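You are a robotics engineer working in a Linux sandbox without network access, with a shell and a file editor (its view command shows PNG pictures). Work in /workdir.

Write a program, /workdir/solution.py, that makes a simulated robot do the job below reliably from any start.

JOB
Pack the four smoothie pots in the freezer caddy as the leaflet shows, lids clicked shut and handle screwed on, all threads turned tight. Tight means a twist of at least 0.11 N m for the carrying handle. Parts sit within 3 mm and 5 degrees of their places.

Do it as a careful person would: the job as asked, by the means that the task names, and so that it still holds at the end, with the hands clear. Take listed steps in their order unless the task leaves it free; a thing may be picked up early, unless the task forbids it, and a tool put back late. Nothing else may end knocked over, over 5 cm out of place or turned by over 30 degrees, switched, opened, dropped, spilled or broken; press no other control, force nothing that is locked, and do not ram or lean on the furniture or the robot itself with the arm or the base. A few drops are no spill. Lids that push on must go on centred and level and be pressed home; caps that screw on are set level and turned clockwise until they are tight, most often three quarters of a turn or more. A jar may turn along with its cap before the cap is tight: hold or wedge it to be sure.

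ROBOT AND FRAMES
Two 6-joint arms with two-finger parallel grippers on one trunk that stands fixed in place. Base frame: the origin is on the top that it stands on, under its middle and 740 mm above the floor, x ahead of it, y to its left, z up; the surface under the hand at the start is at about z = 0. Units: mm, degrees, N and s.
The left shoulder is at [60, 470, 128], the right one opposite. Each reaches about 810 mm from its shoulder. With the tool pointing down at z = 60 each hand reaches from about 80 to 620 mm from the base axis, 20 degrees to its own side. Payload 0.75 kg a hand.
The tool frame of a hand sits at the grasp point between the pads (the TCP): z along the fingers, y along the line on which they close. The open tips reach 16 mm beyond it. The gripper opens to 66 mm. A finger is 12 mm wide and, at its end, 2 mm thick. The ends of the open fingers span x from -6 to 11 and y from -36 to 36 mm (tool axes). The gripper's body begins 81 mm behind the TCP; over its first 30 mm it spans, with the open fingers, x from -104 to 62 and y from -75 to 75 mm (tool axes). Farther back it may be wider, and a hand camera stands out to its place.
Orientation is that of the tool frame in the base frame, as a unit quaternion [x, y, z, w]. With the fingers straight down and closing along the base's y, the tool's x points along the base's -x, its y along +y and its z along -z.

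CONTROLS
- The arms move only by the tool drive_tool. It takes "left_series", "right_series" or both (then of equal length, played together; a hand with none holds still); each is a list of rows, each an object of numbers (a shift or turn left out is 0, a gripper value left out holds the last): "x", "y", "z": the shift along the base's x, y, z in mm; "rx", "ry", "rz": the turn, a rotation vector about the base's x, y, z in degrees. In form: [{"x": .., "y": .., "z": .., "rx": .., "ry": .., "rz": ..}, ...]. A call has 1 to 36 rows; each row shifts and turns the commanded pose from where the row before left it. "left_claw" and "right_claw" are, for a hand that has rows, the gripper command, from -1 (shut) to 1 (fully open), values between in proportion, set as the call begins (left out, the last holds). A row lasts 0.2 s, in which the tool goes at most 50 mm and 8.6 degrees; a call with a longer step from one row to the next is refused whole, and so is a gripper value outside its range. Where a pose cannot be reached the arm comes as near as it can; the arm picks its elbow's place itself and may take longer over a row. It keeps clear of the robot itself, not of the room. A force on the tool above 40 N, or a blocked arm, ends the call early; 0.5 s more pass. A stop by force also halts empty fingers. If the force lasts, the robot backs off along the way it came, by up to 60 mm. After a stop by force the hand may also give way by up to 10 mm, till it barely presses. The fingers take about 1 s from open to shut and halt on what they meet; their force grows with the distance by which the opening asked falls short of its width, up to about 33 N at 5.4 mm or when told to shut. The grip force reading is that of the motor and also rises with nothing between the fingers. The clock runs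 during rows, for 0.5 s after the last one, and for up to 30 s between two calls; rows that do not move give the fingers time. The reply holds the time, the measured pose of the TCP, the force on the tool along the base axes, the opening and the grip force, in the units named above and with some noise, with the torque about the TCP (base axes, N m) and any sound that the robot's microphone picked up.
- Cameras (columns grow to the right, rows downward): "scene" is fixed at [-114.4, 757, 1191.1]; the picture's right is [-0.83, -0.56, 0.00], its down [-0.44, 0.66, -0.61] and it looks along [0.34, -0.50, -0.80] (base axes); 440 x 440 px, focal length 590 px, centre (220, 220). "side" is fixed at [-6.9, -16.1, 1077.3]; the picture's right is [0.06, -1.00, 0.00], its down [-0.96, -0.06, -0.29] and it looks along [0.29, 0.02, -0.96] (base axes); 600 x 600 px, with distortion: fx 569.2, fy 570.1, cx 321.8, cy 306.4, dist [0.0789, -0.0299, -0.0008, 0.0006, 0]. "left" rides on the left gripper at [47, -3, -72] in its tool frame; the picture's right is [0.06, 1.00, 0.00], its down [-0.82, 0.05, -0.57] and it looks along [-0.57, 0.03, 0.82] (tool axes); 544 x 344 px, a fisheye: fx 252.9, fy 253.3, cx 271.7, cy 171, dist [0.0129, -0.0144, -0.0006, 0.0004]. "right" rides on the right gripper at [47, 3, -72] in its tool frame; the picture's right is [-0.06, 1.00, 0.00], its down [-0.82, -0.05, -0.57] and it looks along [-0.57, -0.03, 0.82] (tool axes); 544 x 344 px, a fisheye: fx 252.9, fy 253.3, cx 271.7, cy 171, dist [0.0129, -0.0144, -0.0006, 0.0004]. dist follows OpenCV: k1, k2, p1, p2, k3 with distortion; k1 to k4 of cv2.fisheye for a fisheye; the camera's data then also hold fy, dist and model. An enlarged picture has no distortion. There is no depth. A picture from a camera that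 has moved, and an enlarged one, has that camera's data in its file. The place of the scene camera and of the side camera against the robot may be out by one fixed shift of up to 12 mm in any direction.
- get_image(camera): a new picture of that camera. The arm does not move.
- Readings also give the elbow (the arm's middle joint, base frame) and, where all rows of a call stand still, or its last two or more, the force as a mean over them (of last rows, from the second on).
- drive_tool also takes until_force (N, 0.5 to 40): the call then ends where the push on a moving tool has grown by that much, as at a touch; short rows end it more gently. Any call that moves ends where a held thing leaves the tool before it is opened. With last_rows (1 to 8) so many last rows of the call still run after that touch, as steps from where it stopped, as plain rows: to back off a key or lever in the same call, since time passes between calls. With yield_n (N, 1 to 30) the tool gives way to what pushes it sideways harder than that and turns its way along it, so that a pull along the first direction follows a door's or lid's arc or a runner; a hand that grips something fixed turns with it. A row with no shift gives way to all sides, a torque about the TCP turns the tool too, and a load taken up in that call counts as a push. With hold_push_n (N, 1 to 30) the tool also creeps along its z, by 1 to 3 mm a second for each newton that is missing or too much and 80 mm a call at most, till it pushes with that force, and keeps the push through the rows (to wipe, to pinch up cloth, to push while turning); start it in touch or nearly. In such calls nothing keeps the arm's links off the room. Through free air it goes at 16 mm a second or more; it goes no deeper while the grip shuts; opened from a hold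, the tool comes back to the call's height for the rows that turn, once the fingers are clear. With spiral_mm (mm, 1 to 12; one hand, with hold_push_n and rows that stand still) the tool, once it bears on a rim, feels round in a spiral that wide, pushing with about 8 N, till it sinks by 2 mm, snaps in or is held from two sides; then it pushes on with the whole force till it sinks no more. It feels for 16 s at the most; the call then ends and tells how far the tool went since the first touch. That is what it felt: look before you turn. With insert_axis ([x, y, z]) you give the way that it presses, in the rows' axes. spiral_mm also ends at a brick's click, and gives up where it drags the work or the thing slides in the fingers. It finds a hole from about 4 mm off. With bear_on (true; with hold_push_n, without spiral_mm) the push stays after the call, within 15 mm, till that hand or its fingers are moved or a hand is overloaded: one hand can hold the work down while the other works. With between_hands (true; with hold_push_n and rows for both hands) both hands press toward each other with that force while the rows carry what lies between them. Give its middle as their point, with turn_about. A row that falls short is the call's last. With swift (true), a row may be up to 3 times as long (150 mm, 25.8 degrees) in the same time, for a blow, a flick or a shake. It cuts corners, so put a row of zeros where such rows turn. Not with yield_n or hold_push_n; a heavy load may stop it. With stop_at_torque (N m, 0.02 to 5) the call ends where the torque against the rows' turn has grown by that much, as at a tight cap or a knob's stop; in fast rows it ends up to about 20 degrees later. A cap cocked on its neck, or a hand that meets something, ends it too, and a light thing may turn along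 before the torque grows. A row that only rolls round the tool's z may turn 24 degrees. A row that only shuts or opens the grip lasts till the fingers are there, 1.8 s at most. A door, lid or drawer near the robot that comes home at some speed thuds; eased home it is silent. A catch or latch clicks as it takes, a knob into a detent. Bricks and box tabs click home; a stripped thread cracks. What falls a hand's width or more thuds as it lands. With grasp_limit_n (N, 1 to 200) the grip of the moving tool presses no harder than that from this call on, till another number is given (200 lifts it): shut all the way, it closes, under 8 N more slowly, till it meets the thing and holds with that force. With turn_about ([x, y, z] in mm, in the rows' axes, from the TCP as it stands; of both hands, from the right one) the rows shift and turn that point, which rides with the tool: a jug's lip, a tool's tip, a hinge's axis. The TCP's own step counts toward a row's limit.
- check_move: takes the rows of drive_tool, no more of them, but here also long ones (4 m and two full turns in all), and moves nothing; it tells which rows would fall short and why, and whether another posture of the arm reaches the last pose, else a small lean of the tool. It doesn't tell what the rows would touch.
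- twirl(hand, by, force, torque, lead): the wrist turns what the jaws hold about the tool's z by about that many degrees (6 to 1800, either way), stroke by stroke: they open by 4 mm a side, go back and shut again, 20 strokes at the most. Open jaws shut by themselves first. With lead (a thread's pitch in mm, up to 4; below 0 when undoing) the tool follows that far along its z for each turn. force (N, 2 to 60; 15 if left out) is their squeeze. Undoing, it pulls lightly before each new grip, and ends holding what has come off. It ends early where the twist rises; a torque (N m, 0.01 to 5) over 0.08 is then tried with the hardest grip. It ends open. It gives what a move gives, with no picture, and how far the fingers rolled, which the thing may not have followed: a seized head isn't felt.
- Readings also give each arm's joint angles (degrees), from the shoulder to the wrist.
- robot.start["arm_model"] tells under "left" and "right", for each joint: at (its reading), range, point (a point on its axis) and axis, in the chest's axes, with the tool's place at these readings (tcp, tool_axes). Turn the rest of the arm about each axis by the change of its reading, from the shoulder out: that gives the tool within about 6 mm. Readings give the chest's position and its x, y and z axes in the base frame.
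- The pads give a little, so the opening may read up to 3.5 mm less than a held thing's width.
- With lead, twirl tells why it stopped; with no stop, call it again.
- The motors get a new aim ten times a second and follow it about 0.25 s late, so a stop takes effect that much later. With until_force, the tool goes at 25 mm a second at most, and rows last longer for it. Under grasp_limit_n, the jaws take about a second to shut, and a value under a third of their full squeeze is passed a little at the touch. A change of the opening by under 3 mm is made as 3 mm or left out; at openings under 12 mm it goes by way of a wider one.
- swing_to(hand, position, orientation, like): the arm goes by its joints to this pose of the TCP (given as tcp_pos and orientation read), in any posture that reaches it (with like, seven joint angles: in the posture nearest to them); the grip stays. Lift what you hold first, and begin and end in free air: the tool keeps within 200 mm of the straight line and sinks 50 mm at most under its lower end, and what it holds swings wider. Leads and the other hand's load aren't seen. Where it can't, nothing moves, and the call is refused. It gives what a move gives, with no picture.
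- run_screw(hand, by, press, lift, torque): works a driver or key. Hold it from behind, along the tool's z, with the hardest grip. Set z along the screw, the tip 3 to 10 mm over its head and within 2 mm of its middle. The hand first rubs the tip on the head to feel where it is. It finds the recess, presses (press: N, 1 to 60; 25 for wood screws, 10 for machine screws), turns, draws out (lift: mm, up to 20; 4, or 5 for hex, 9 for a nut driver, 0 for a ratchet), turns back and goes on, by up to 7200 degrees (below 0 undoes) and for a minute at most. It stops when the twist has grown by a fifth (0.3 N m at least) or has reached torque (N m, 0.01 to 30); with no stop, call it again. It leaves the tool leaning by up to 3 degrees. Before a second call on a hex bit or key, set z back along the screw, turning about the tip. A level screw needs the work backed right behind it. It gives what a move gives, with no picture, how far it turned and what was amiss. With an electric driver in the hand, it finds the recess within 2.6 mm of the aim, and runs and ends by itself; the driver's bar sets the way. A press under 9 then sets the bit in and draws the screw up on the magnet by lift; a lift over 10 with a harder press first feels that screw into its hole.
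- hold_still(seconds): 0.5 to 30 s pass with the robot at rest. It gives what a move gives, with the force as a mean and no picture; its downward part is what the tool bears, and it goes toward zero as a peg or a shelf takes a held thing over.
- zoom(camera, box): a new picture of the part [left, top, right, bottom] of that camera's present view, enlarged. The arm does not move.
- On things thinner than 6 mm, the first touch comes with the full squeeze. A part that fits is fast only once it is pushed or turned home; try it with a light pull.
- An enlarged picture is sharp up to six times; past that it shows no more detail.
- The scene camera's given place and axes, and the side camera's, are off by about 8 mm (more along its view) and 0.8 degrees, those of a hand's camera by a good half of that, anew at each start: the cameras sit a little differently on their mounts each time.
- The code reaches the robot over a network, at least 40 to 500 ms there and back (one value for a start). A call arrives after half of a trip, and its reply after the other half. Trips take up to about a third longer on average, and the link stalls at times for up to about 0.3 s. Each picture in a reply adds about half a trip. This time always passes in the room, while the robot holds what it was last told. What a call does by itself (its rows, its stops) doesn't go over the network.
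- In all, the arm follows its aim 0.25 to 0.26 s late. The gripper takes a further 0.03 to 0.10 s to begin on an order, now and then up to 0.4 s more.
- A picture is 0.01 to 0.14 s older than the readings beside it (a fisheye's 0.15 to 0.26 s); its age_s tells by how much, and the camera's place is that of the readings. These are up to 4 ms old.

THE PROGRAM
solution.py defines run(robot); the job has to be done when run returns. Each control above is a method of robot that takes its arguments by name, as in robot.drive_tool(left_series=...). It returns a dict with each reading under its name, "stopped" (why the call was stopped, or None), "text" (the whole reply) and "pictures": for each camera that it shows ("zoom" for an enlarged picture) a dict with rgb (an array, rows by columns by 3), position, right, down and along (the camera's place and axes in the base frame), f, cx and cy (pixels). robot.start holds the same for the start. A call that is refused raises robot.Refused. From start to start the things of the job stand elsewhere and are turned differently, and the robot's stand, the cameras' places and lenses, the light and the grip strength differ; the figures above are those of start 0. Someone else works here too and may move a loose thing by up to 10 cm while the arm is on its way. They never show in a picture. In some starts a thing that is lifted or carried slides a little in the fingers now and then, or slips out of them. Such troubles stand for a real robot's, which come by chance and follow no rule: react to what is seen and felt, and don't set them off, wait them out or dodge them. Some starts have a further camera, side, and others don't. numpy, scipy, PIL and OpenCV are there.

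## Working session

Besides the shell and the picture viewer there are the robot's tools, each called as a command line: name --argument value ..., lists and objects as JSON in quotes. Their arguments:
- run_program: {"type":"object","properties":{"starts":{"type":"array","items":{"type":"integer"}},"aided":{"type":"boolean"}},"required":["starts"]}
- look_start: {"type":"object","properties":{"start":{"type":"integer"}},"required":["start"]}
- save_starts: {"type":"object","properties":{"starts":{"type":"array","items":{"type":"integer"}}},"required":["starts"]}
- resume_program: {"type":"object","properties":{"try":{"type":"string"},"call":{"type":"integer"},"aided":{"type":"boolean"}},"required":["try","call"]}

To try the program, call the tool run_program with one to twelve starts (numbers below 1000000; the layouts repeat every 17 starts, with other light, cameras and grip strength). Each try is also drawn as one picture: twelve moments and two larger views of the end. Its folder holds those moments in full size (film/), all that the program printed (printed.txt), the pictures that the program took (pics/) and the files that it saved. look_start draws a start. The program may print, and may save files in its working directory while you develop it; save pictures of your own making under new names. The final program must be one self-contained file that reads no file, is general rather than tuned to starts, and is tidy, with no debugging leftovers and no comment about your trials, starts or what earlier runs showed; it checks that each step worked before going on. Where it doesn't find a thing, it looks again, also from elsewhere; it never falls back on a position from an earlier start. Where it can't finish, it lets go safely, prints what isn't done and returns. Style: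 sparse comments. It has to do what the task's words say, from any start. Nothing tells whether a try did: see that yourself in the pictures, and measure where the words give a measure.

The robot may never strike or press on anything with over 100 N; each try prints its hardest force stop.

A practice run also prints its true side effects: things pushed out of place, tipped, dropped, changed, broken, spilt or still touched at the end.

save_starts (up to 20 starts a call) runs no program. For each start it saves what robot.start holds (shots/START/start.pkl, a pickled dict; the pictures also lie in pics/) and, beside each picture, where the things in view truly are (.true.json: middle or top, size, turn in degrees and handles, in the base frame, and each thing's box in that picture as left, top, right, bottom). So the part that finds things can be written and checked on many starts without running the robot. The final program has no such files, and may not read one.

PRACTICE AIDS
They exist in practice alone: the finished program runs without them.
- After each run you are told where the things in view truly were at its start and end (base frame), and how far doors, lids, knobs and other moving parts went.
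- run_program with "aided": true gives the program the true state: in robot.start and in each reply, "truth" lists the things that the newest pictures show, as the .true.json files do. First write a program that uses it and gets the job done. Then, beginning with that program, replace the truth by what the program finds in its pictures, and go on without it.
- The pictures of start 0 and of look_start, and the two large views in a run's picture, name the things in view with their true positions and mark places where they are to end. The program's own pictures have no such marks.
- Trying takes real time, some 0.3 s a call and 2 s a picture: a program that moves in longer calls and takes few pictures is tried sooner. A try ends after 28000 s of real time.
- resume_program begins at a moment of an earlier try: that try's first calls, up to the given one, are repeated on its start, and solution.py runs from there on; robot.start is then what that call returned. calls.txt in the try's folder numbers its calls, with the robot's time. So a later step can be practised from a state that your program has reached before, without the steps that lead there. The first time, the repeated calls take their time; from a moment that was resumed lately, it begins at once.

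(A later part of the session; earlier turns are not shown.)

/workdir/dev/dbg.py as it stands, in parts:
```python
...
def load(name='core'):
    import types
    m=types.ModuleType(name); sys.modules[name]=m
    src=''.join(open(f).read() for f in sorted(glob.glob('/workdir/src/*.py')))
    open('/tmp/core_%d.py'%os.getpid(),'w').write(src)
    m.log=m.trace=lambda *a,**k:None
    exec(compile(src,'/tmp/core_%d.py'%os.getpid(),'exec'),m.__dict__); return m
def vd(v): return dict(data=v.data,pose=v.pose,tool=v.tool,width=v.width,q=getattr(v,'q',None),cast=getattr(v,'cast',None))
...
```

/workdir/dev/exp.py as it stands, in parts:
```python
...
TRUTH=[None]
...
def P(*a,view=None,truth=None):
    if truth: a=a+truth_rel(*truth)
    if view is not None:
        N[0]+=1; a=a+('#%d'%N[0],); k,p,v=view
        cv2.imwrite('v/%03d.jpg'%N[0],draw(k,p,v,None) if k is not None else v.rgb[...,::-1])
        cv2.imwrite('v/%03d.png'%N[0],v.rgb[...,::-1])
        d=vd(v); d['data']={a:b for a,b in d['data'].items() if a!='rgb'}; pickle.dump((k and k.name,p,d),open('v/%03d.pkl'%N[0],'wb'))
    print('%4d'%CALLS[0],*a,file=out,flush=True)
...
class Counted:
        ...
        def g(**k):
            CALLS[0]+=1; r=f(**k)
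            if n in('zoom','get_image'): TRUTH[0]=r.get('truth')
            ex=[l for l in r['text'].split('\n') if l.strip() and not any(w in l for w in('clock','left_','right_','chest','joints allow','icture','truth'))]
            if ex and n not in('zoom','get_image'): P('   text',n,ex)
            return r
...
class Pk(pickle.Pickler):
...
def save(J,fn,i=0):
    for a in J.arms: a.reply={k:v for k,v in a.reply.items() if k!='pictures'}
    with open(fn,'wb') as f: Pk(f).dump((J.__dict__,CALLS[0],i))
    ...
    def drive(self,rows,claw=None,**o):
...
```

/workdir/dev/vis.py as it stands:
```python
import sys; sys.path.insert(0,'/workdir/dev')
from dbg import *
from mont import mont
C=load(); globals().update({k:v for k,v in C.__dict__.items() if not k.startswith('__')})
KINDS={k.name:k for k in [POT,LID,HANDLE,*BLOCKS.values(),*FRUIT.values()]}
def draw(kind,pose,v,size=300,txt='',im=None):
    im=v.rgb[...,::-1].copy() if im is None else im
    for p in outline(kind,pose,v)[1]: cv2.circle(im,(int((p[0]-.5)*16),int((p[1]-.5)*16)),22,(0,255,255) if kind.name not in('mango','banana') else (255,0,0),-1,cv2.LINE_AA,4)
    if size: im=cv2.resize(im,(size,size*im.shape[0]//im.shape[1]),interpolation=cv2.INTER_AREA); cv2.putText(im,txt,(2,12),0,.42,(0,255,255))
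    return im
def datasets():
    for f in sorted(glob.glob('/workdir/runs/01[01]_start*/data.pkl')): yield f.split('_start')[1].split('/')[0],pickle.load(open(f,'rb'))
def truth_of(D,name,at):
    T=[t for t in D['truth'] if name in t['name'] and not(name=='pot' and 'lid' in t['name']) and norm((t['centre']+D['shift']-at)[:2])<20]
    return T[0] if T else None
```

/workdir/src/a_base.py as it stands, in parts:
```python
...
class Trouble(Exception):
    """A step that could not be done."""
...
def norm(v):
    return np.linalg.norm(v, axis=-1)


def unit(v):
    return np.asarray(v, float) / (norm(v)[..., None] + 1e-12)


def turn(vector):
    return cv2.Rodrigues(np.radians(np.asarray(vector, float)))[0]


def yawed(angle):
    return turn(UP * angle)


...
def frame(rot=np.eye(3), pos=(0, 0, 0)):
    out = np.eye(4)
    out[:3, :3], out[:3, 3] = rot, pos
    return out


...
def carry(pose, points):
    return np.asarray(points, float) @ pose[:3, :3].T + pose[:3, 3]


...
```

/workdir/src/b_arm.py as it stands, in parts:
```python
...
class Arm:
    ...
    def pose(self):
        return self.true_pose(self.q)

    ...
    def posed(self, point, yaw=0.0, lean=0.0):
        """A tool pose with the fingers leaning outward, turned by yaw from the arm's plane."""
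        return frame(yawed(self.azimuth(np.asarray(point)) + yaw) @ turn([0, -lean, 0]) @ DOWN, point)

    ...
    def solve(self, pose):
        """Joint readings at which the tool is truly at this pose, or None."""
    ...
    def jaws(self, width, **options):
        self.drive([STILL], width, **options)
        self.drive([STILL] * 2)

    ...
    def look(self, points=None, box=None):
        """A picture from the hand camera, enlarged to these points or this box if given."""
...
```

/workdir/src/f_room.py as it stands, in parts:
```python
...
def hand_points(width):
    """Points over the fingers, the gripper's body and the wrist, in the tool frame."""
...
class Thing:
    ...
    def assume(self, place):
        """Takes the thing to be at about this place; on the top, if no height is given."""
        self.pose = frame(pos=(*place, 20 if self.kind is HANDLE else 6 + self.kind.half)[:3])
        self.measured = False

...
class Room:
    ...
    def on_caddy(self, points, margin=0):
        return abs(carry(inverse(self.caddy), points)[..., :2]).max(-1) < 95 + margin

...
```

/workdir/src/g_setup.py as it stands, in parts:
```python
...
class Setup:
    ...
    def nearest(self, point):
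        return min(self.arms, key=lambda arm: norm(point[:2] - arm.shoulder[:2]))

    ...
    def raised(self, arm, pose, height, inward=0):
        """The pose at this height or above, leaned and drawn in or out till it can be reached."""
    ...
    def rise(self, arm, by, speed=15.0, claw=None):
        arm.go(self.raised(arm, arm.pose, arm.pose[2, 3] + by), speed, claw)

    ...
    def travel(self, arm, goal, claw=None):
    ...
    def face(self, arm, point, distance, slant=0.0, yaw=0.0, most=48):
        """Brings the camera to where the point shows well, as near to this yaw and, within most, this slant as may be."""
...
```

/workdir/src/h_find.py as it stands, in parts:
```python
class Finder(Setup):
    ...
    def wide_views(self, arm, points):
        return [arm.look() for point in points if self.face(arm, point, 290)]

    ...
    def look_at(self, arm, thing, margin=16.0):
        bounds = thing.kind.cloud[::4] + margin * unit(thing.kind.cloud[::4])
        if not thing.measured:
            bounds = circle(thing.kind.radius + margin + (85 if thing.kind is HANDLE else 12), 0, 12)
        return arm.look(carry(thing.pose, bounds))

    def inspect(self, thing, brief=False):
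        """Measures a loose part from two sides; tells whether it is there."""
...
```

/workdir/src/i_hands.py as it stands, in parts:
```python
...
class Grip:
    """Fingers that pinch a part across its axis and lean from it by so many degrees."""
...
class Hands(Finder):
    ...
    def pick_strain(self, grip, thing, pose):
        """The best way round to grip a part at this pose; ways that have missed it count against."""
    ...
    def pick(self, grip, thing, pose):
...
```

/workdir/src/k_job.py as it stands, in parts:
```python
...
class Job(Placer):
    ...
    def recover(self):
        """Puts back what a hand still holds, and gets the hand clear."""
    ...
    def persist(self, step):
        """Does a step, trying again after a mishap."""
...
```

View /tmp/m.png

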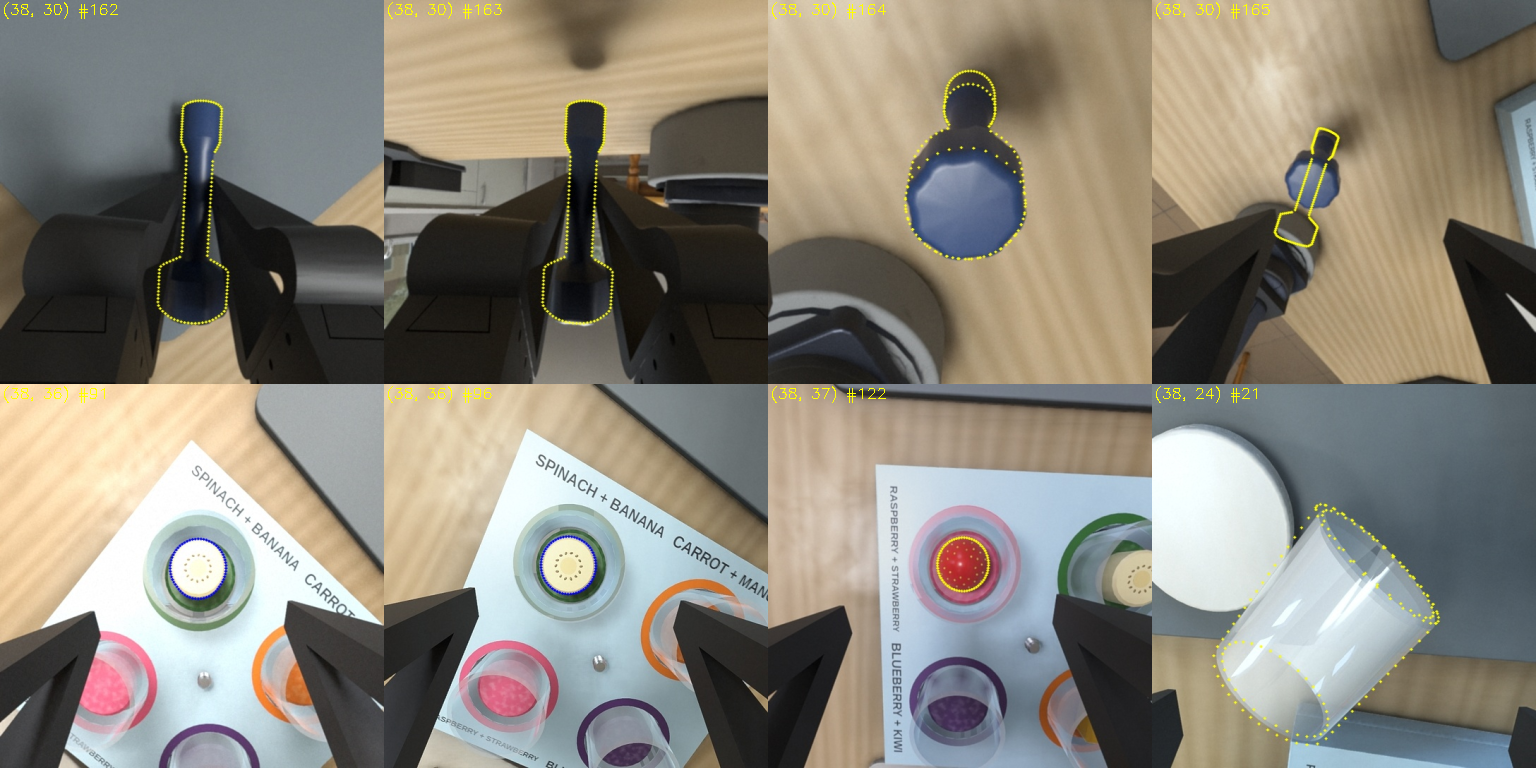

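```bash
cd /workdir && cat dev/dbg.py && cat > dev/falls.py <<'EOF'
import sys; sys.path.insert(0,'/workdir/dev')
from exp import *
def pack(v):
    d=vd(v); d['data']=dict(d['data']); d['data']['rgb']=cv2.imencode('.png',v.rgb)[1]; return d
def same(t,k): return t['name']=='freezer pot' if k is POT else k.name in t['name']
def collect(robot):
    seed=int(abs(robot.start['left_tcp_pos'][0]*10+robot.start['left_tcp_pos'][1]*1000)); rng=np.random.default_rng(seed)
    J=Job(Counted(robot)); J.persist(J.calibrate); J.persist(J.take_stock); room=J.room
    save(J,'s02.pkl',2)
    things=[t for t in room.things if t.kind is POT]; rest=[t for t in room.things if t.kind not in(POT,HANDLE,MANGO)]; rng.shuffle(rest)
    for n,thing in enumerate(things+rest[:8]):
        try:
            k=thing.kind
            if not J.inspect(thing): continue
            opts=[(J.pick_strain(g,thing,thing.pose),g) for g in (Grip(a,k,l) for a in J.arms for l in(0,16,32))]
            (s,pose),g=min(opts,key=lambda o:o[0][0]+o[1].lean/10)
            if s==np.inf: continue
            J.pick(g,thing,pose); arm=g.arm
            mode=rng.choice(['well','caddy','tumble'],p=[.3,.35,.35] if k is POT else [0,.35,.65])
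            for _ in range(200):
                if mode=='well':
                    w=list(WELLS.values())[rng.integers(4)]; at=carry(room.caddy,np.r_[w+yawed(rng.uniform(0,360))[:2,0]*rng.uniform(2.5,12),DECK+31+rng.uniform(4,12)]); tool=arm.posed(at,0,g.lean)
                elif mode=='caddy':
                    at=carry(room.caddy,np.r_[rng.uniform(-105,105,2),rng.uniform(95,125)]); tool=arm.posed(at,0,g.lean)
                else:
                    at=np.r_[arm.shoulder[:2]+yawed(arm.sign*rng.uniform(-80,-10))[:2,0]*rng.uniform(250,430),rng.uniform(70,130)]
                    tool=arm.posed(at,rng.uniform(-180,180),rng.uniform(35,60)*rng.choice([-1,1]))
                    if at[0]>room.leaflet[0]-90 or at[0]<120: continue
                tool[:3,3]=at-tool[:3,:3]@thing.held[:3,3]
                pts=np.r_[carry(tool,hand_points(66)),carry(tool@thing.held,k.cloud)]
                if arm.solve(tool) is not None and room.gap(pts,[thing])>2 and pts[:,2].min()>15: break
            else: raise Trouble('no place')
            J.travel(arm,J.raised(arm,tool,tool[2,3]+30)); arm.go(tool,10)
            arm.load=None; thing.held=None; thing.assume(at[:2]); arm.jaws(66); arm.drive([STILL]*10); J.rise(arm,40)
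            last=at*[1,1,0]; a=J.nearest(last); out=unit((last-a.shoulder)*[1,1,0]); T={}
            def note():
                for t in TRUTH[0] or []:
                    if same(t,k) and all(norm((t['centre']-o.at)[:2])>14 for o in room.things if o.kind is k and o is not thing): T[0]=t
            wide=[]
            for way in (60,180,300):
                wide+=J.wide_views(a,[last+yawed(way)@out*70]); note()
            centre=room.caddy[:3,3]+UP*50; deck=[]
            if room.on_caddy(last,40):
                b=J.nearest(centre)
                for slant,yaw in ((8,0),(28,50),(28,-50)):
                    if J.face(b,centre,240,slant,yaw): deck.append(b.look(box=[140,0,404,264])); note()
            cad=[t for t in TRUTH[0] or [] if 'caddy' in t['name']]
            if not T: P('lost',k.name,mode,at); thing.assume(np.array([-300,0.])); continue
            t=T[0]; c=np.array(t['centre'],float); thing.assume(c+np.r_[rng.normal(0,4,2),0]); a=J.nearest(c); close=[]
            for d,s,y in((200,22,-35),(150,36,35),(190,9,-35),(170,30,120)):
                if J.face(a,thing.at,d,s,y): close.append(J.look_at(a,thing,18)); note()
            t=T[0]; thing.assume(np.array(t['centre'],float)); thing.pose=thing.pose@frame(turn([0,0 if t['tilt']<20 else 50,0]))
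            P('FALL',k.name,mode,at,t)
            pickle.dump(dict(kind=k.name,mode=mode,at=at,truth=t,all=TRUTH[0],caddy=room.caddy,wide=[pack(v) for v in wide],deck=[pack(v) for v in deck],close=[pack(v) for v in close],others=[(o.kind.name,o.pose) for o in room.things if o is not thing]),open('fall%02d.pkl'%n,'wb'))
        except Trouble as e:
            P('TROUBLE',e)
            try: J.recover()
            except Trouble: pass
    save(J,'end.pkl',2)
EOF
cat > solution.py <<'EOF'
import sys; sys.path.insert(0,'/workdir/dev')
from falls import *
def run(robot): collect(robot)
EOF
df -h /workdir | tail -1; du -sh runs
```

```text
import sys, pickle, glob, os, time, numpy as np, cv2
np.set_printoptions(suppress=True, linewidth=200, precision=2)
def load(name='core'):
    import types
    m=types.ModuleType(name); sys.modules[name]=m
    src=''.join(open(f).read() for f in sorted(glob.glob('/workdir/src/*.py')))
    open('/tmp/core_%d.py'%os.getpid(),'w').write(src)
    m.log=m.trace=lambda *a,**k:None
    exec(compile(src,'/tmp/core_%d.py'%os.getpid(),'exec'),m.__dict__); return m
def vd(v): return dict(data=v.data,pose=v.pose,tool=v.tool,width=v.width,q=getattr(v,'q',None),cast=getattr(v,'cast',None))
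def dv(C,d):
    v=C.View(d['data'],d['pose'],d['tool'],d['width']); v.q=d['q']; v.cast=d.get('cast'); return v
/dev/vda        252G  7.5G   74G  10% /
5.9G	runs
```

run_program --starts '[38,39,43,48,49,50]' --aided true

```text
start 38: the program ran to its end; ended at 1094 s after 466 calls; force stops 0; side effects: none; picture: runs/039_start38/film.png
truly, at the start (base frame, mm): freezer caddy middle [348.0, 15.0, 24.0], turned -4.0 degrees; freezer pot middle [411.0, 297.0, 39.0], turned 166.0 degrees; frozen spinach block middle [234.0, -350.0, 19.0], turned 39.0 degrees; banana chunk middle [353.0, -224.0, 20.0], turned 101.0 degrees; freezer pot middle [390.0, 180.0, 39.0], turned -90.0 degrees; frozen carrot block middle [427.0, -261.0, 17.0], turned 173.0 degrees; mango cube middle [170.0, -166.0, 16.0], turned -144.0 degrees; freezer pot middle [316.0, 252.0, 39.0], turned 5.0 degrees; frozen raspberry block middle [170.0, -243.0, 16.0], turned 98.0 degrees; hulled strawberry middle [350.0, -274.0, 22.0], turned 66.0 degrees; freezer pot middle [300.0, 180.0, 39.0], turned -90.0 degrees; frozen blueberry block middle [409.0, -368.0, 17.0], turned -78.0 degrees; kiwi chunk middle [277.0, -183.0, 17.0], turned 156.0 degrees; pot lid middle [300.0, 360.0, 14.0], turned -90.0 degrees; pot lid middle [18.0, 254.0, 6.0], turned 15.0 degrees; pot lid middle [210.0, 270.0, 14.0], turned -90.0 degrees
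truly, at the end (base frame, mm): freezer caddy middle [348.0, 15.0, 24.0], turned -4.0 degrees; freezer pot middle [315.0, 69.0, 56.0], turned 109.0 degrees; frozen spinach block middle [234.0, -350.0, 19.0], turned 39.0 degrees; banana chunk middle [353.0, -224.0, 20.0], turned 100.0 degrees; freezer pot middle [-38.0, 152.0, 27.0], turned -171.0 degrees; frozen carrot block middle [299.0, -2.0, 55.0], turned -157.0 degrees; mango cube middle [170.0, -166.0, 16.0], turned -141.0 degrees; freezer pot middle [307.0, 271.0, 39.0], turned 11.0 degrees; frozen raspberry block middle [327.0, -55.0, 47.0], turned 56.0 degrees; hulled strawberry middle [197.0, -177.0, 22.0], turned -99.0 degrees; freezer pot middle [347.0, 217.0, 39.0], turned -92.0 degrees; frozen blueberry block middle [302.0, -29.0, 25.0], turned -7.0 degrees; kiwi chunk middle [290.0, -288.0, 17.0], turned 23.0 degrees; pot lid middle [323.0, 363.0, 14.0], turned -84.0 degrees; pot lid middle [85.0, 150.0, 30.0], turned -96.0 degrees; pot lid middle [243.0, 264.0, 14.0], turned -84.0 degrees

start 39: the program ran to its end; ended at 1105 s after 467 calls; force stops 0; side effects: pots pot d on the floor; picture: runs/039_start39/film.png
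truly, at the start (base frame, mm): freezer caddy middle [209.0, 8.0, 24.0], turned 178.0 degrees; freezer pot middle [391.0, 246.0, 39.0], turned 144.0 degrees; frozen spinach block middle [382.0, -140.0, 19.0], turned 99.0 degrees; banana chunk middle [313.0, -233.0, 20.0], turned -77.0 degrees; freezer pot middle [374.0, 162.0, 39.0], turned 1.0 degrees; frozen carrot block middle [303.0, -312.0, 19.0], turned -63.0 degrees; mango cube middle [225.0, -165.0, 19.0], turned -90.0 degrees; freezer pot middle [221.0, 383.0, 39.0], turned -179.0 degrees; frozen raspberry block middle [298.0, -170.0, 19.0], turned -32.0 degrees; hulled strawberry middle [243.0, -311.0, 22.0], turned -17.0 degrees; freezer pot middle [300.0, 180.0, 39.0], turned -90.0 degrees; frozen blueberry block middle [401.0, -341.0, 19.0], turned 5.0 degrees; kiwi chunk middle [169.0, -251.0, 14.0], turned 92.0 degrees; pot lid middle [319.0, 368.0, 14.0], turned -118.0 degrees; pot lid middle [55.0, 305.0, 6.0], turned -12.0 degrees; pot lid middle [210.0, 270.0, 14.0], turned -90.0 degrees
truly, at the end (base frame, mm): freezer caddy middle [209.0, 8.0, 24.0], turned 178.0 degrees; freezer pot middle [241.0, 370.0, 39.0], turned 180.0 degrees; frozen spinach block middle [382.0, -140.0, 19.0], turned 99.0 degrees; banana chunk middle [156.0, -134.0, 14.0], turned 88.0 degrees; freezer pot middle [164.0, -25.0, 56.0], turned -27.0 degrees; frozen carrot block middle [240.0, -294.0, 19.0], turned 103.0 degrees; mango cube middle [215.0, -176.0, 19.0], turned -92.0 degrees; freezer pot middle [132.0, 224.0, 31.0], turned -126.0 degrees; frozen raspberry block middle [300.0, -173.0, 19.0], turned -31.0 degrees; hulled strawberry middle [338.0, -299.0, 22.0], turned -43.0 degrees; freezer pot middle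 [287.0, 1318.0, -713.0], turned -91.0 degrees; frozen blueberry block middle [279.0, -135.0, 19.0], turned -28.0 degrees; kiwi chunk middle [283.0, -303.0, 17.0], turned 116.0 degrees; pot lid middle [296.0, 360.0, 14.0], turned -111.0 degrees; pot lid middle [55.0, 305.0, 6.0], turned -12.0 degrees; pot lid middle [86.0, -144.0, 6.0], turned -166.0 degrees

start 43: the program ran to its end; ended at 875 s after 441 calls; force stops 0; side effects: none; picture: runs/039_start43/film.png
truly, at the start (base frame, mm): freezer caddy middle [208.0, 11.0, 24.0], turned -179.0 degrees; freezer pot middle [434.0, 281.0, 39.0], turned -136.0 degrees; frozen spinach block middle [230.0, -299.0, 19.0], turned -15.0 degrees; banana chunk middle [385.0, -224.0, 20.0], turned -121.0 degrees; freezer pot middle [390.0, 180.0, 39.0], turned -90.0 degrees; frozen carrot block middle [398.0, -110.0, 16.0], turned -13.0 degrees; mango cube middle [155.0, -175.0, 11.0], turned -49.0 degrees; freezer pot middle [300.0, 270.0, 39.0], turned -90.0 degrees; frozen raspberry block middle [290.0, -231.0, 19.0], turned 109.0 degrees; hulled strawberry middle [317.0, -399.0, 10.0], turned -159.0 degrees; freezer pot middle [300.0, 180.0, 39.0], turned -90.0 degrees; frozen blueberry block middle [300.0, -139.0, 19.0], turned -141.0 degrees; kiwi chunk middle [211.0, -199.0, 17.0], turned -76.0 degrees; pot lid middle [325.0, 379.0, 14.0], turned -4.0 degrees; pot lid middle [47.0, 318.0, 6.0], turned 146.0 degrees; pot lid middle [210.0, 270.0, 14.0], turned -90.0 degrees
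truly, at the end (base frame, mm):

start 48: the program ran to its end; ended at 1056 s after 493 calls; force stops 0; side effects: none; picture: runs/039_start48/film.png
truly, at the start (base frame, mm): freezer caddy middle [355.0, 6.0, 24.0], turned -91.0 degrees; freezer pot middle [457.0, 264.0, 39.0], turned 138.0 degrees; frozen spinach block middle [286.0, -353.0, 19.0], turned -103.0 degrees; banana chunk middle [433.0, -182.0, 20.0], turned -60.0 degrees; freezer pot middle [440.0, 180.0, 39.0], turned -90.0 degrees; frozen carrot block middle [329.0, -219.0, 19.0], turned 13.0 degrees; mango cube middle [275.0, -165.0, 19.0], turned -90.0 degrees; freezer pot middle [353.0, 255.0, 39.0], turned -61.0 degrees; frozen raspberry block middle [233.0, -237.0, 19.0], turned 135.0 degrees; hulled strawberry middle [482.0, -352.0, 17.0], turned -161.0 degrees; freezer pot middle [344.0, 166.0, 39.0], turned 129.0 degrees; frozen blueberry block middle [386.0, -336.0, 19.0], turned -86.0 degrees; kiwi chunk middle [317.0, -274.0, 17.0], turned -6.0 degrees; pot lid middle [361.0, 408.0, 14.0], turned -100.0 degrees; pot lid middle [229.0, 417.0, 11.0], turned -110.0 degrees; pot lid middle [232.0, 294.0, 14.0], turned 104.0 degrees
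truly, at the end (base frame, mm):

start 49: the program ran to its end; ended at 1208 s after 499 calls; force stops 0; side effects: none; picture: runs/039_start49/film.png
truly, at the start (base frame, mm): freezer caddy middle [296.0, 1.0, 24.0], turned -88.0 degrees; freezer pot middle [449.0, 276.0, 36.0], turned -130.0 degrees; frozen spinach block middle [300.0, -240.0, 19.0], turned -90.0 degrees; banana chunk middle [201.0, -345.0, 20.0], turned 28.0 degrees; freezer pot middle [378.0, 167.0, 39.0], turned -151.0 degrees; frozen carrot block middle [403.0, -153.0, 19.0], turned 44.0 degrees; mango cube middle [165.0, -169.0, 15.0], turned -149.0 degrees; freezer pot middle [329.0, 280.0, 39.0], turned -117.0 degrees; frozen raspberry block middle [172.0, -222.0, 17.0], turned 40.0 degrees; hulled strawberry middle [399.0, -262.0, 22.0], turned -16.0 degrees; freezer pot middle [300.0, 180.0, 39.0], turned -90.0 degrees; frozen blueberry block middle [364.0, -366.0, 17.0], turned -172.0 degrees; kiwi chunk middle [282.0, -177.0, 17.0], turned 109.0 degrees; pot lid middle [221.0, 408.0, 14.0], turned 125.0 degrees; pot lid middle [1.0, 325.0, 6.0], turned 124.0 degrees; pot lid middle [103.0, 253.0, 6.0], turned -165.0 degrees
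truly, at the end (base frame, mm): freezer caddy middle [296.0, 1.0, 24.0], turned -88.0 degrees; freezer pot middle [342.0, -8.0, 67.0], turned 39.0 degrees; frozen spinach block middle [268.0, -396.0, 11.0], turned 55.0 degrees; banana chunk middle [201.0, -345.0, 20.0], turned 28.0 degrees; freezer pot middle [261.0, -51.0, 56.0], turned -156.0 degrees; frozen carrot block middle [262.0, -286.0, 27.0], turned -51.0 degrees; mango cube middle [165.0, -169.0, 15.0], turned -149.0 degrees; freezer pot middle [245.0, 72.0, 67.0], turned -171.0 degrees; frozen raspberry block middle [168.0, -224.0, 16.0], turned 39.0 degrees; hulled strawberry middle [399.0, -262.0, 22.0], turned -16.0 degrees; freezer pot middle [348.0, 47.0, 56.0], turned -93.0 degrees; frozen blueberry block middle [399.0, -237.0, 29.0], turned -141.0 degrees; kiwi chunk middle [371.0, -69.0, 45.0], turned 114.0 degrees; pot lid middle [132.0, 120.0, 6.0], turned 165.0 degrees; pot lid middle [115.0, 31.0, 6.0], turned -67.0 degrees; pot lid middle [103.0, 253.0, 6.0], turned -165.0 degrees

start 50: the program ran to its end; ended at 1134 s after 568 calls; force stops 0; side effects: none; picture: runs/039_start50/film.png
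truly, at the start (base frame, mm): freezer caddy middle [344.0, 53.0, 24.0], turned -86.0 degrees; freezer pot middle [498.0, 314.0, 37.0], turned -167.0 degrees; frozen spinach block middle [253.0, -253.0, 19.0], turned -21.0 degrees; banana chunk middle [300.0, -322.0, 16.0], turned -108.0 degrees; freezer pot middle [440.0, 230.0, 39.0], turned -90.0 degrees; frozen carrot block middle [365.0, -111.0, 19.0], turned -165.0 degrees; mango cube middle [275.0, -115.0, 19.0], turned -90.0 degrees; freezer pot middle [350.0, 320.0, 39.0], turned -90.0 degrees; frozen raspberry block middle [376.0, -179.0, 19.0], turned -139.0 degrees; hulled strawberry middle [325.0, -261.0, 22.0], turned 145.0 degrees; freezer pot middle [350.0, 230.0, 39.0], turned -90.0 degrees; frozen blueberry block middle [390.0, -319.0, 17.0], turned -179.0 degrees; kiwi chunk middle [433.0, -186.0, 17.0], turned -179.0 degrees; pot lid middle [361.0, 435.0, 14.0], turned -27.0 degrees; pot lid middle [236.0, 446.0, 13.0], turned 114.0 degrees; pot lid middle [241.0, 319.0, 14.0], turned -78.0 degrees
truly, at the end (base frame, mm): freezer caddy middle [344.0, 53.0, 24.0], turned -86.0 degrees; freezer pot middle [366.0, 66.0, 73.0], turned 10.0 degrees; frozen spinach block middle [253.0, -253.0, 19.0], turned -21.0 degrees; banana chunk middle [304.0, 82.0, 26.0], turned -175.0 degrees; freezer pot middle [392.0, 120.0, 67.0], turned -125.0 degrees; frozen carrot block middle [314.0, 57.0, 56.0], turned 175.0 degrees; mango cube middle [275.0, -115.0, 19.0], turned -90.0 degrees; freezer pot middle [399.0, 6.0, 56.0], turned -107.0 degrees; frozen raspberry block middle [411.0, -366.0, 11.0], turned -124.0 degrees; hulled strawberry middle [291.0, 107.0, 28.0], turned -125.0 degrees; freezer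 pot middle [302.0, 1.0, 55.0], turned -126.0 degrees; frozen blueberry block middle [390.0, -319.0, 17.0], turned -179.0 degrees; kiwi chunk middle [396.0, -89.0, 17.0], turned -105.0 degrees; pot lid middle [296.0, 103.0, 43.0], turned -81.0 degrees; pot lid middle [429.0, 383.0, 20.0], turned -82.0 degrees; pot lid middle [336.0, 172.0, 28.0], turned 122.0 degrees
```

```bash
cd /workdir; cat > dev/fl.py <<'EOF'
import sys; sys.path.insert(0,'/workdir/dev')
from off import *
def unpack(d):
    d=dict(d); d['data']=dict(d['data']); d['data']['rgb']=cv2.imdecode(d['data']['rgb'],1); return dv(C,d)
def falls(pat='0[34]*',kind=None):
    for f in sorted(glob.glob('/workdir/runs/%s/fall*.pkl'%pat)):
        D=pickle.load(open(f,'rb'))
        if kind and not any(k in D['kind'] for k in kind.split(',')): continue
        D['id']=f.split('_start')[1].replace('/fall','.')[:-4]; D['f']=f
        for k in('wide','deck','close'): D[k]=[unpack(v) for v in D[k]]
        D['k']=KINDS[D['kind']]
        cad=[t for t in D['all'] or [] if 'caddy' in t['name']]
        yield D
def grid(ims,cols,out='/tmp/m.png'):
    s=max(i.shape[0] for i in ims),max(i.shape[1] for i in ims)
    ims=[np.pad(i,((0,s[0]-i.shape[0]),(0,s[1]-i.shape[1]),(0,0))) for i in ims]
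    ims+=[ims[0]*0]*(-len(ims)%cols)
    cv2.imwrite(out,np.vstack([np.hstack(ims[i:i+cols]) for i in range(0,len(ims),cols)]))
def thumb(v,txt,size=250):
    im=cv2.resize(v.rgb[...,::-1],(size,size*v.rgb.shape[0]//v.rgb.shape[1]),interpolation=cv2.INTER_AREA); cv2.putText(im,txt,(2,12),0,.42,(0,0,255)); return im
EOF
cd dev; python - <<'EOF'
from fl import *
ims=[]
for D in falls():
    t=D['truth']; print(D['id'],D['kind'],D['mode'],np.round(t['centre']),t['tilt'],'moved',round(norm((t['centre']-D['at'])[:2])),len(D['close']))
    if D['k'] is POT and D['close']: ims.append(thumb(D['close'][min(1,len(D['close'])-1)],'%s %s'%(D['id'],t['tilt'])))
grid(ims,6)
EOF
grep -h -E "lost|TROUBLE" ../runs/039_*/out.txt | cut -c1-150
```

```text
38.01 pot caddy [274. 270.  39.] 0 moved 217 4
38.02 pot caddy [309. 212.  39.] 0 moved 94 4
38.04 blueberry block caddy [302. -29.  25.] 0 moved 6 4
38.05 raspberry block caddy [327. -55.  47.] 0 moved 5 4
38.06 strawberry tumble [ 197. -177.   22.] 0 moved 11 4
38.07 kiwi tumble [ 291. -288.   17.] 0 moved 17 4
38.08 lid caddy [243. 264.  14.] 0 moved 240 4
38.09 lid tumble [ 85. 150.  30.] 91 moved 71 4
38.10 carrot block caddy [299.  -2.  55.] 96 moved 32 4
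39.00 pot tumble [132. 224.  31.] 0 moved 20 4
39.01 pot tumble [242. 370.  39.] 0 moved 46 4
39.02 pot well [164. -25.  56.] 46 moved 18 4
39.03 pot tumble [ 287. 1318. -713.] 90 moved 934 0
39.04 strawberry tumble [ 338. -299.   22.] 0 moved 18 4
39.05 carrot block tumble [ 240. -294.   19.] 0 moved 25 4
39.06 lid caddy [  86. -144.    6.] 180 moved 94 4
39.07 banana tumble [ 156. -134.   14.] 90 moved 33 4
39.08 kiwi tumble [ 283. -303.   17.] 0 moved 12 4
39.11 blueberry block tumble [ 279. -135.   19.] 0 moved 29 4
43.09 lid tumble [315. 411.  18.] 26 moved 11 4
43.10 spinach block caddy [186. -52.  47.] 0 moved 3 4
48.00 pot well [317.  45.  56.] 25 moved 13 4
48.01 pot tumble [282. 324.  39.] 0 moved 32 4
48.02 pot caddy [422.  77.  67.] 0 moved 7 4
48.03 pot tumble [178. 100.  27.] 90 moved 100 4
48.04 carrot block tumble [ 118. -185.   11.] 0 moved 23 4
49.00 pot caddy [245.  72.  67.] 0 moved 1 4
49.01 pot well [261. -51.  56.] 42 moved 15 4
49.02 pot well [348.  47.  56.] 40 moved 14 4
49.03 pot caddy [342.  -8.  67.] 0 moved 3 4
49.04 lid tumble [132. 120.   6.] 0 moved 79 4
49.05 carrot block tumble [ 262. -286.   27.] 96 moved 41 4
49.06 spinach block tumble [ 268. -396.   11.] 0 moved 73 4
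49.07 lid caddy [115.  31.   6.] 180 moved 87 4
49.11 kiwi caddy [371. -69.  45.] 0 moved 3 4
50.00 pot well [399.   6.  56.] 49 moved 14 4
50.01 pot caddy [391. 120.  67.] 0 moved 7 4
50.02 pot well [304.  -3.  56.] 36 moved 19 4
50.03 pot caddy [362.  66.  74.] 21 moved 12 4
50.04 kiwi caddy [395. -89.  17.] 180 moved 50 4
50.05 strawberry caddy [288. 103.  28.] 0 moved 84 4
50.06 raspberry block tumble [ 411. -366.   11.] 0 moved 32 4
50.07 banana caddy [304.  82.  26.] 0 moved 71 4
50.08 lid caddy [296.  97.  43.] 2 moved 4 4
50.09 lid tumble [429. 383.  20.] 168 moved 25 4
50.10 carrot block caddy [314.  58.  56.] 96 moved 36 4
50.11 lid caddy [336. 172.  28.] 148 moved 78 4
  92 TROUBLE the pot is no longer where it was
 428 TROUBLE the fingers do not get round the lid
 110 lost pot tumble [343.21 391.78 112.58]
 143 lost pot well [252.21  57.79  78.43]
 178 lost pot caddy [212.31 104.83  98.38]
 210 lost pot well [248.52  47.39  78.88]
 238 lost kiwi tumble [ 306.66 -382.4   115.23]
 267 TROUBLE there is no free way for the left arm
 303 lost carrot block tumble [ 353.53 -416.12  118.8 ]
 332 lost banana tumble [ 305.97 -217.7    76.76]
 441 lost lid tumble [311.54 298.91 117.6 ]
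 307 lost kiwi tumble [ 366.59 -354.75  129.19]
 339 lost raspberry block caddy [334.9  -47.43 119.58]
 375 lost lid caddy [308.81  -7.97 112.12]
 404 lost lid tumble [373.69 224.16 101.37]
 420 TROUBLE the right arm was stopped: stopped in row 6 (right hand): the held thing left the tool; the commanded pose is now the measured one
 457 lost lid caddy [444.56  70.36 116.24]
 493 lost lid caddy [293.84  68.1  118.75]
 428 TROUBLE the right arm was stopped: stopped in row 6 (right hand): the held thing left the tool; the commanded pose is now the measured one
 450 TROUBLE the right arm was stopped: stopped in row 10 (right hand): the held thing left the tool; the commanded pose is now the measured one
```

View /tmp/m.png

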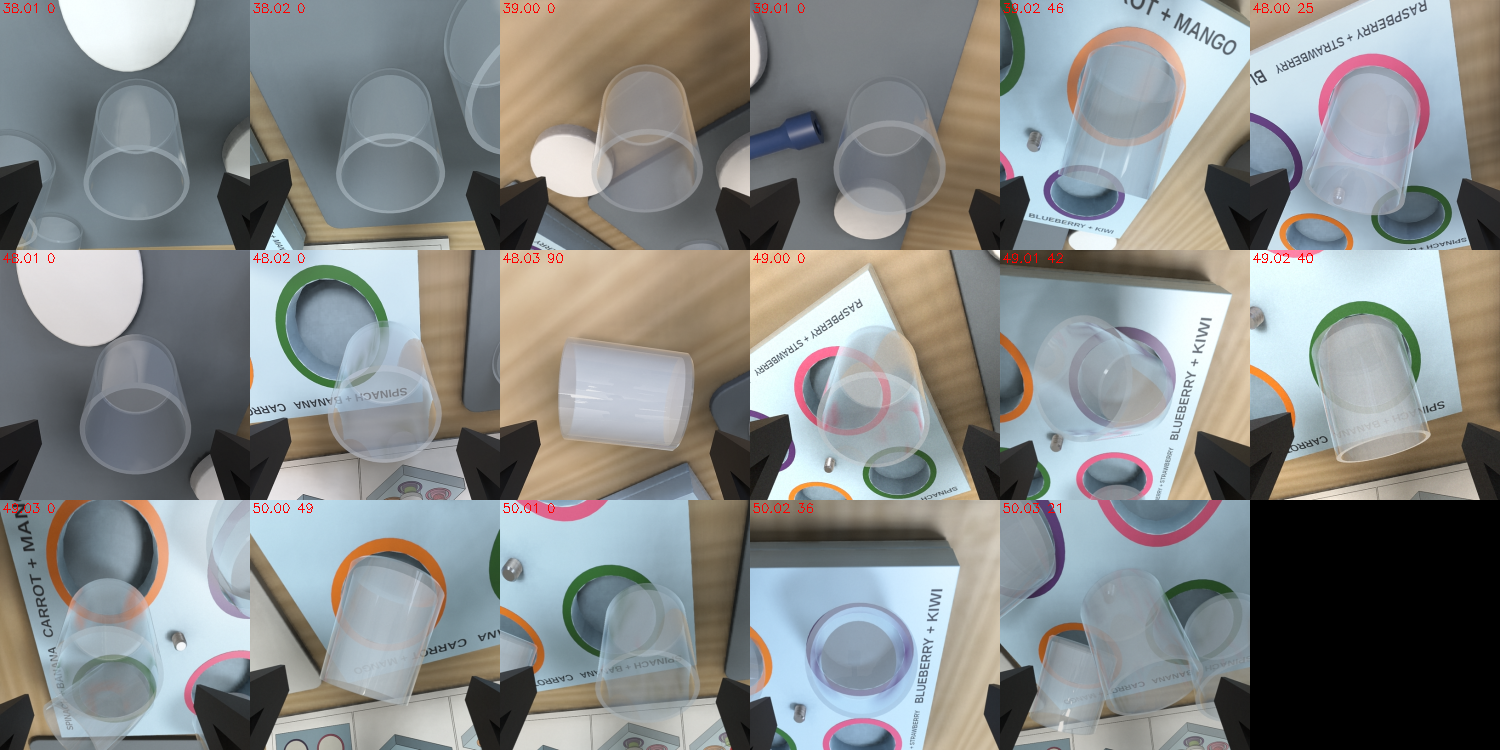

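```bash
cd /workdir/dev; python - <<'EOF'
from fl import *
ims=[]
for D in falls():
    t=D['truth']
    if D['k'] is not POT and D['close'] and (t['tilt']>20 or D['id'] in('49.04','38.08','49.11')):
        ims+=[thumb(v,'%s %s'%(D['id'],t['tilt']),240) for v in D['close'][:2]]
grid(ims,6)
EOF
```

```text
(no output)
```

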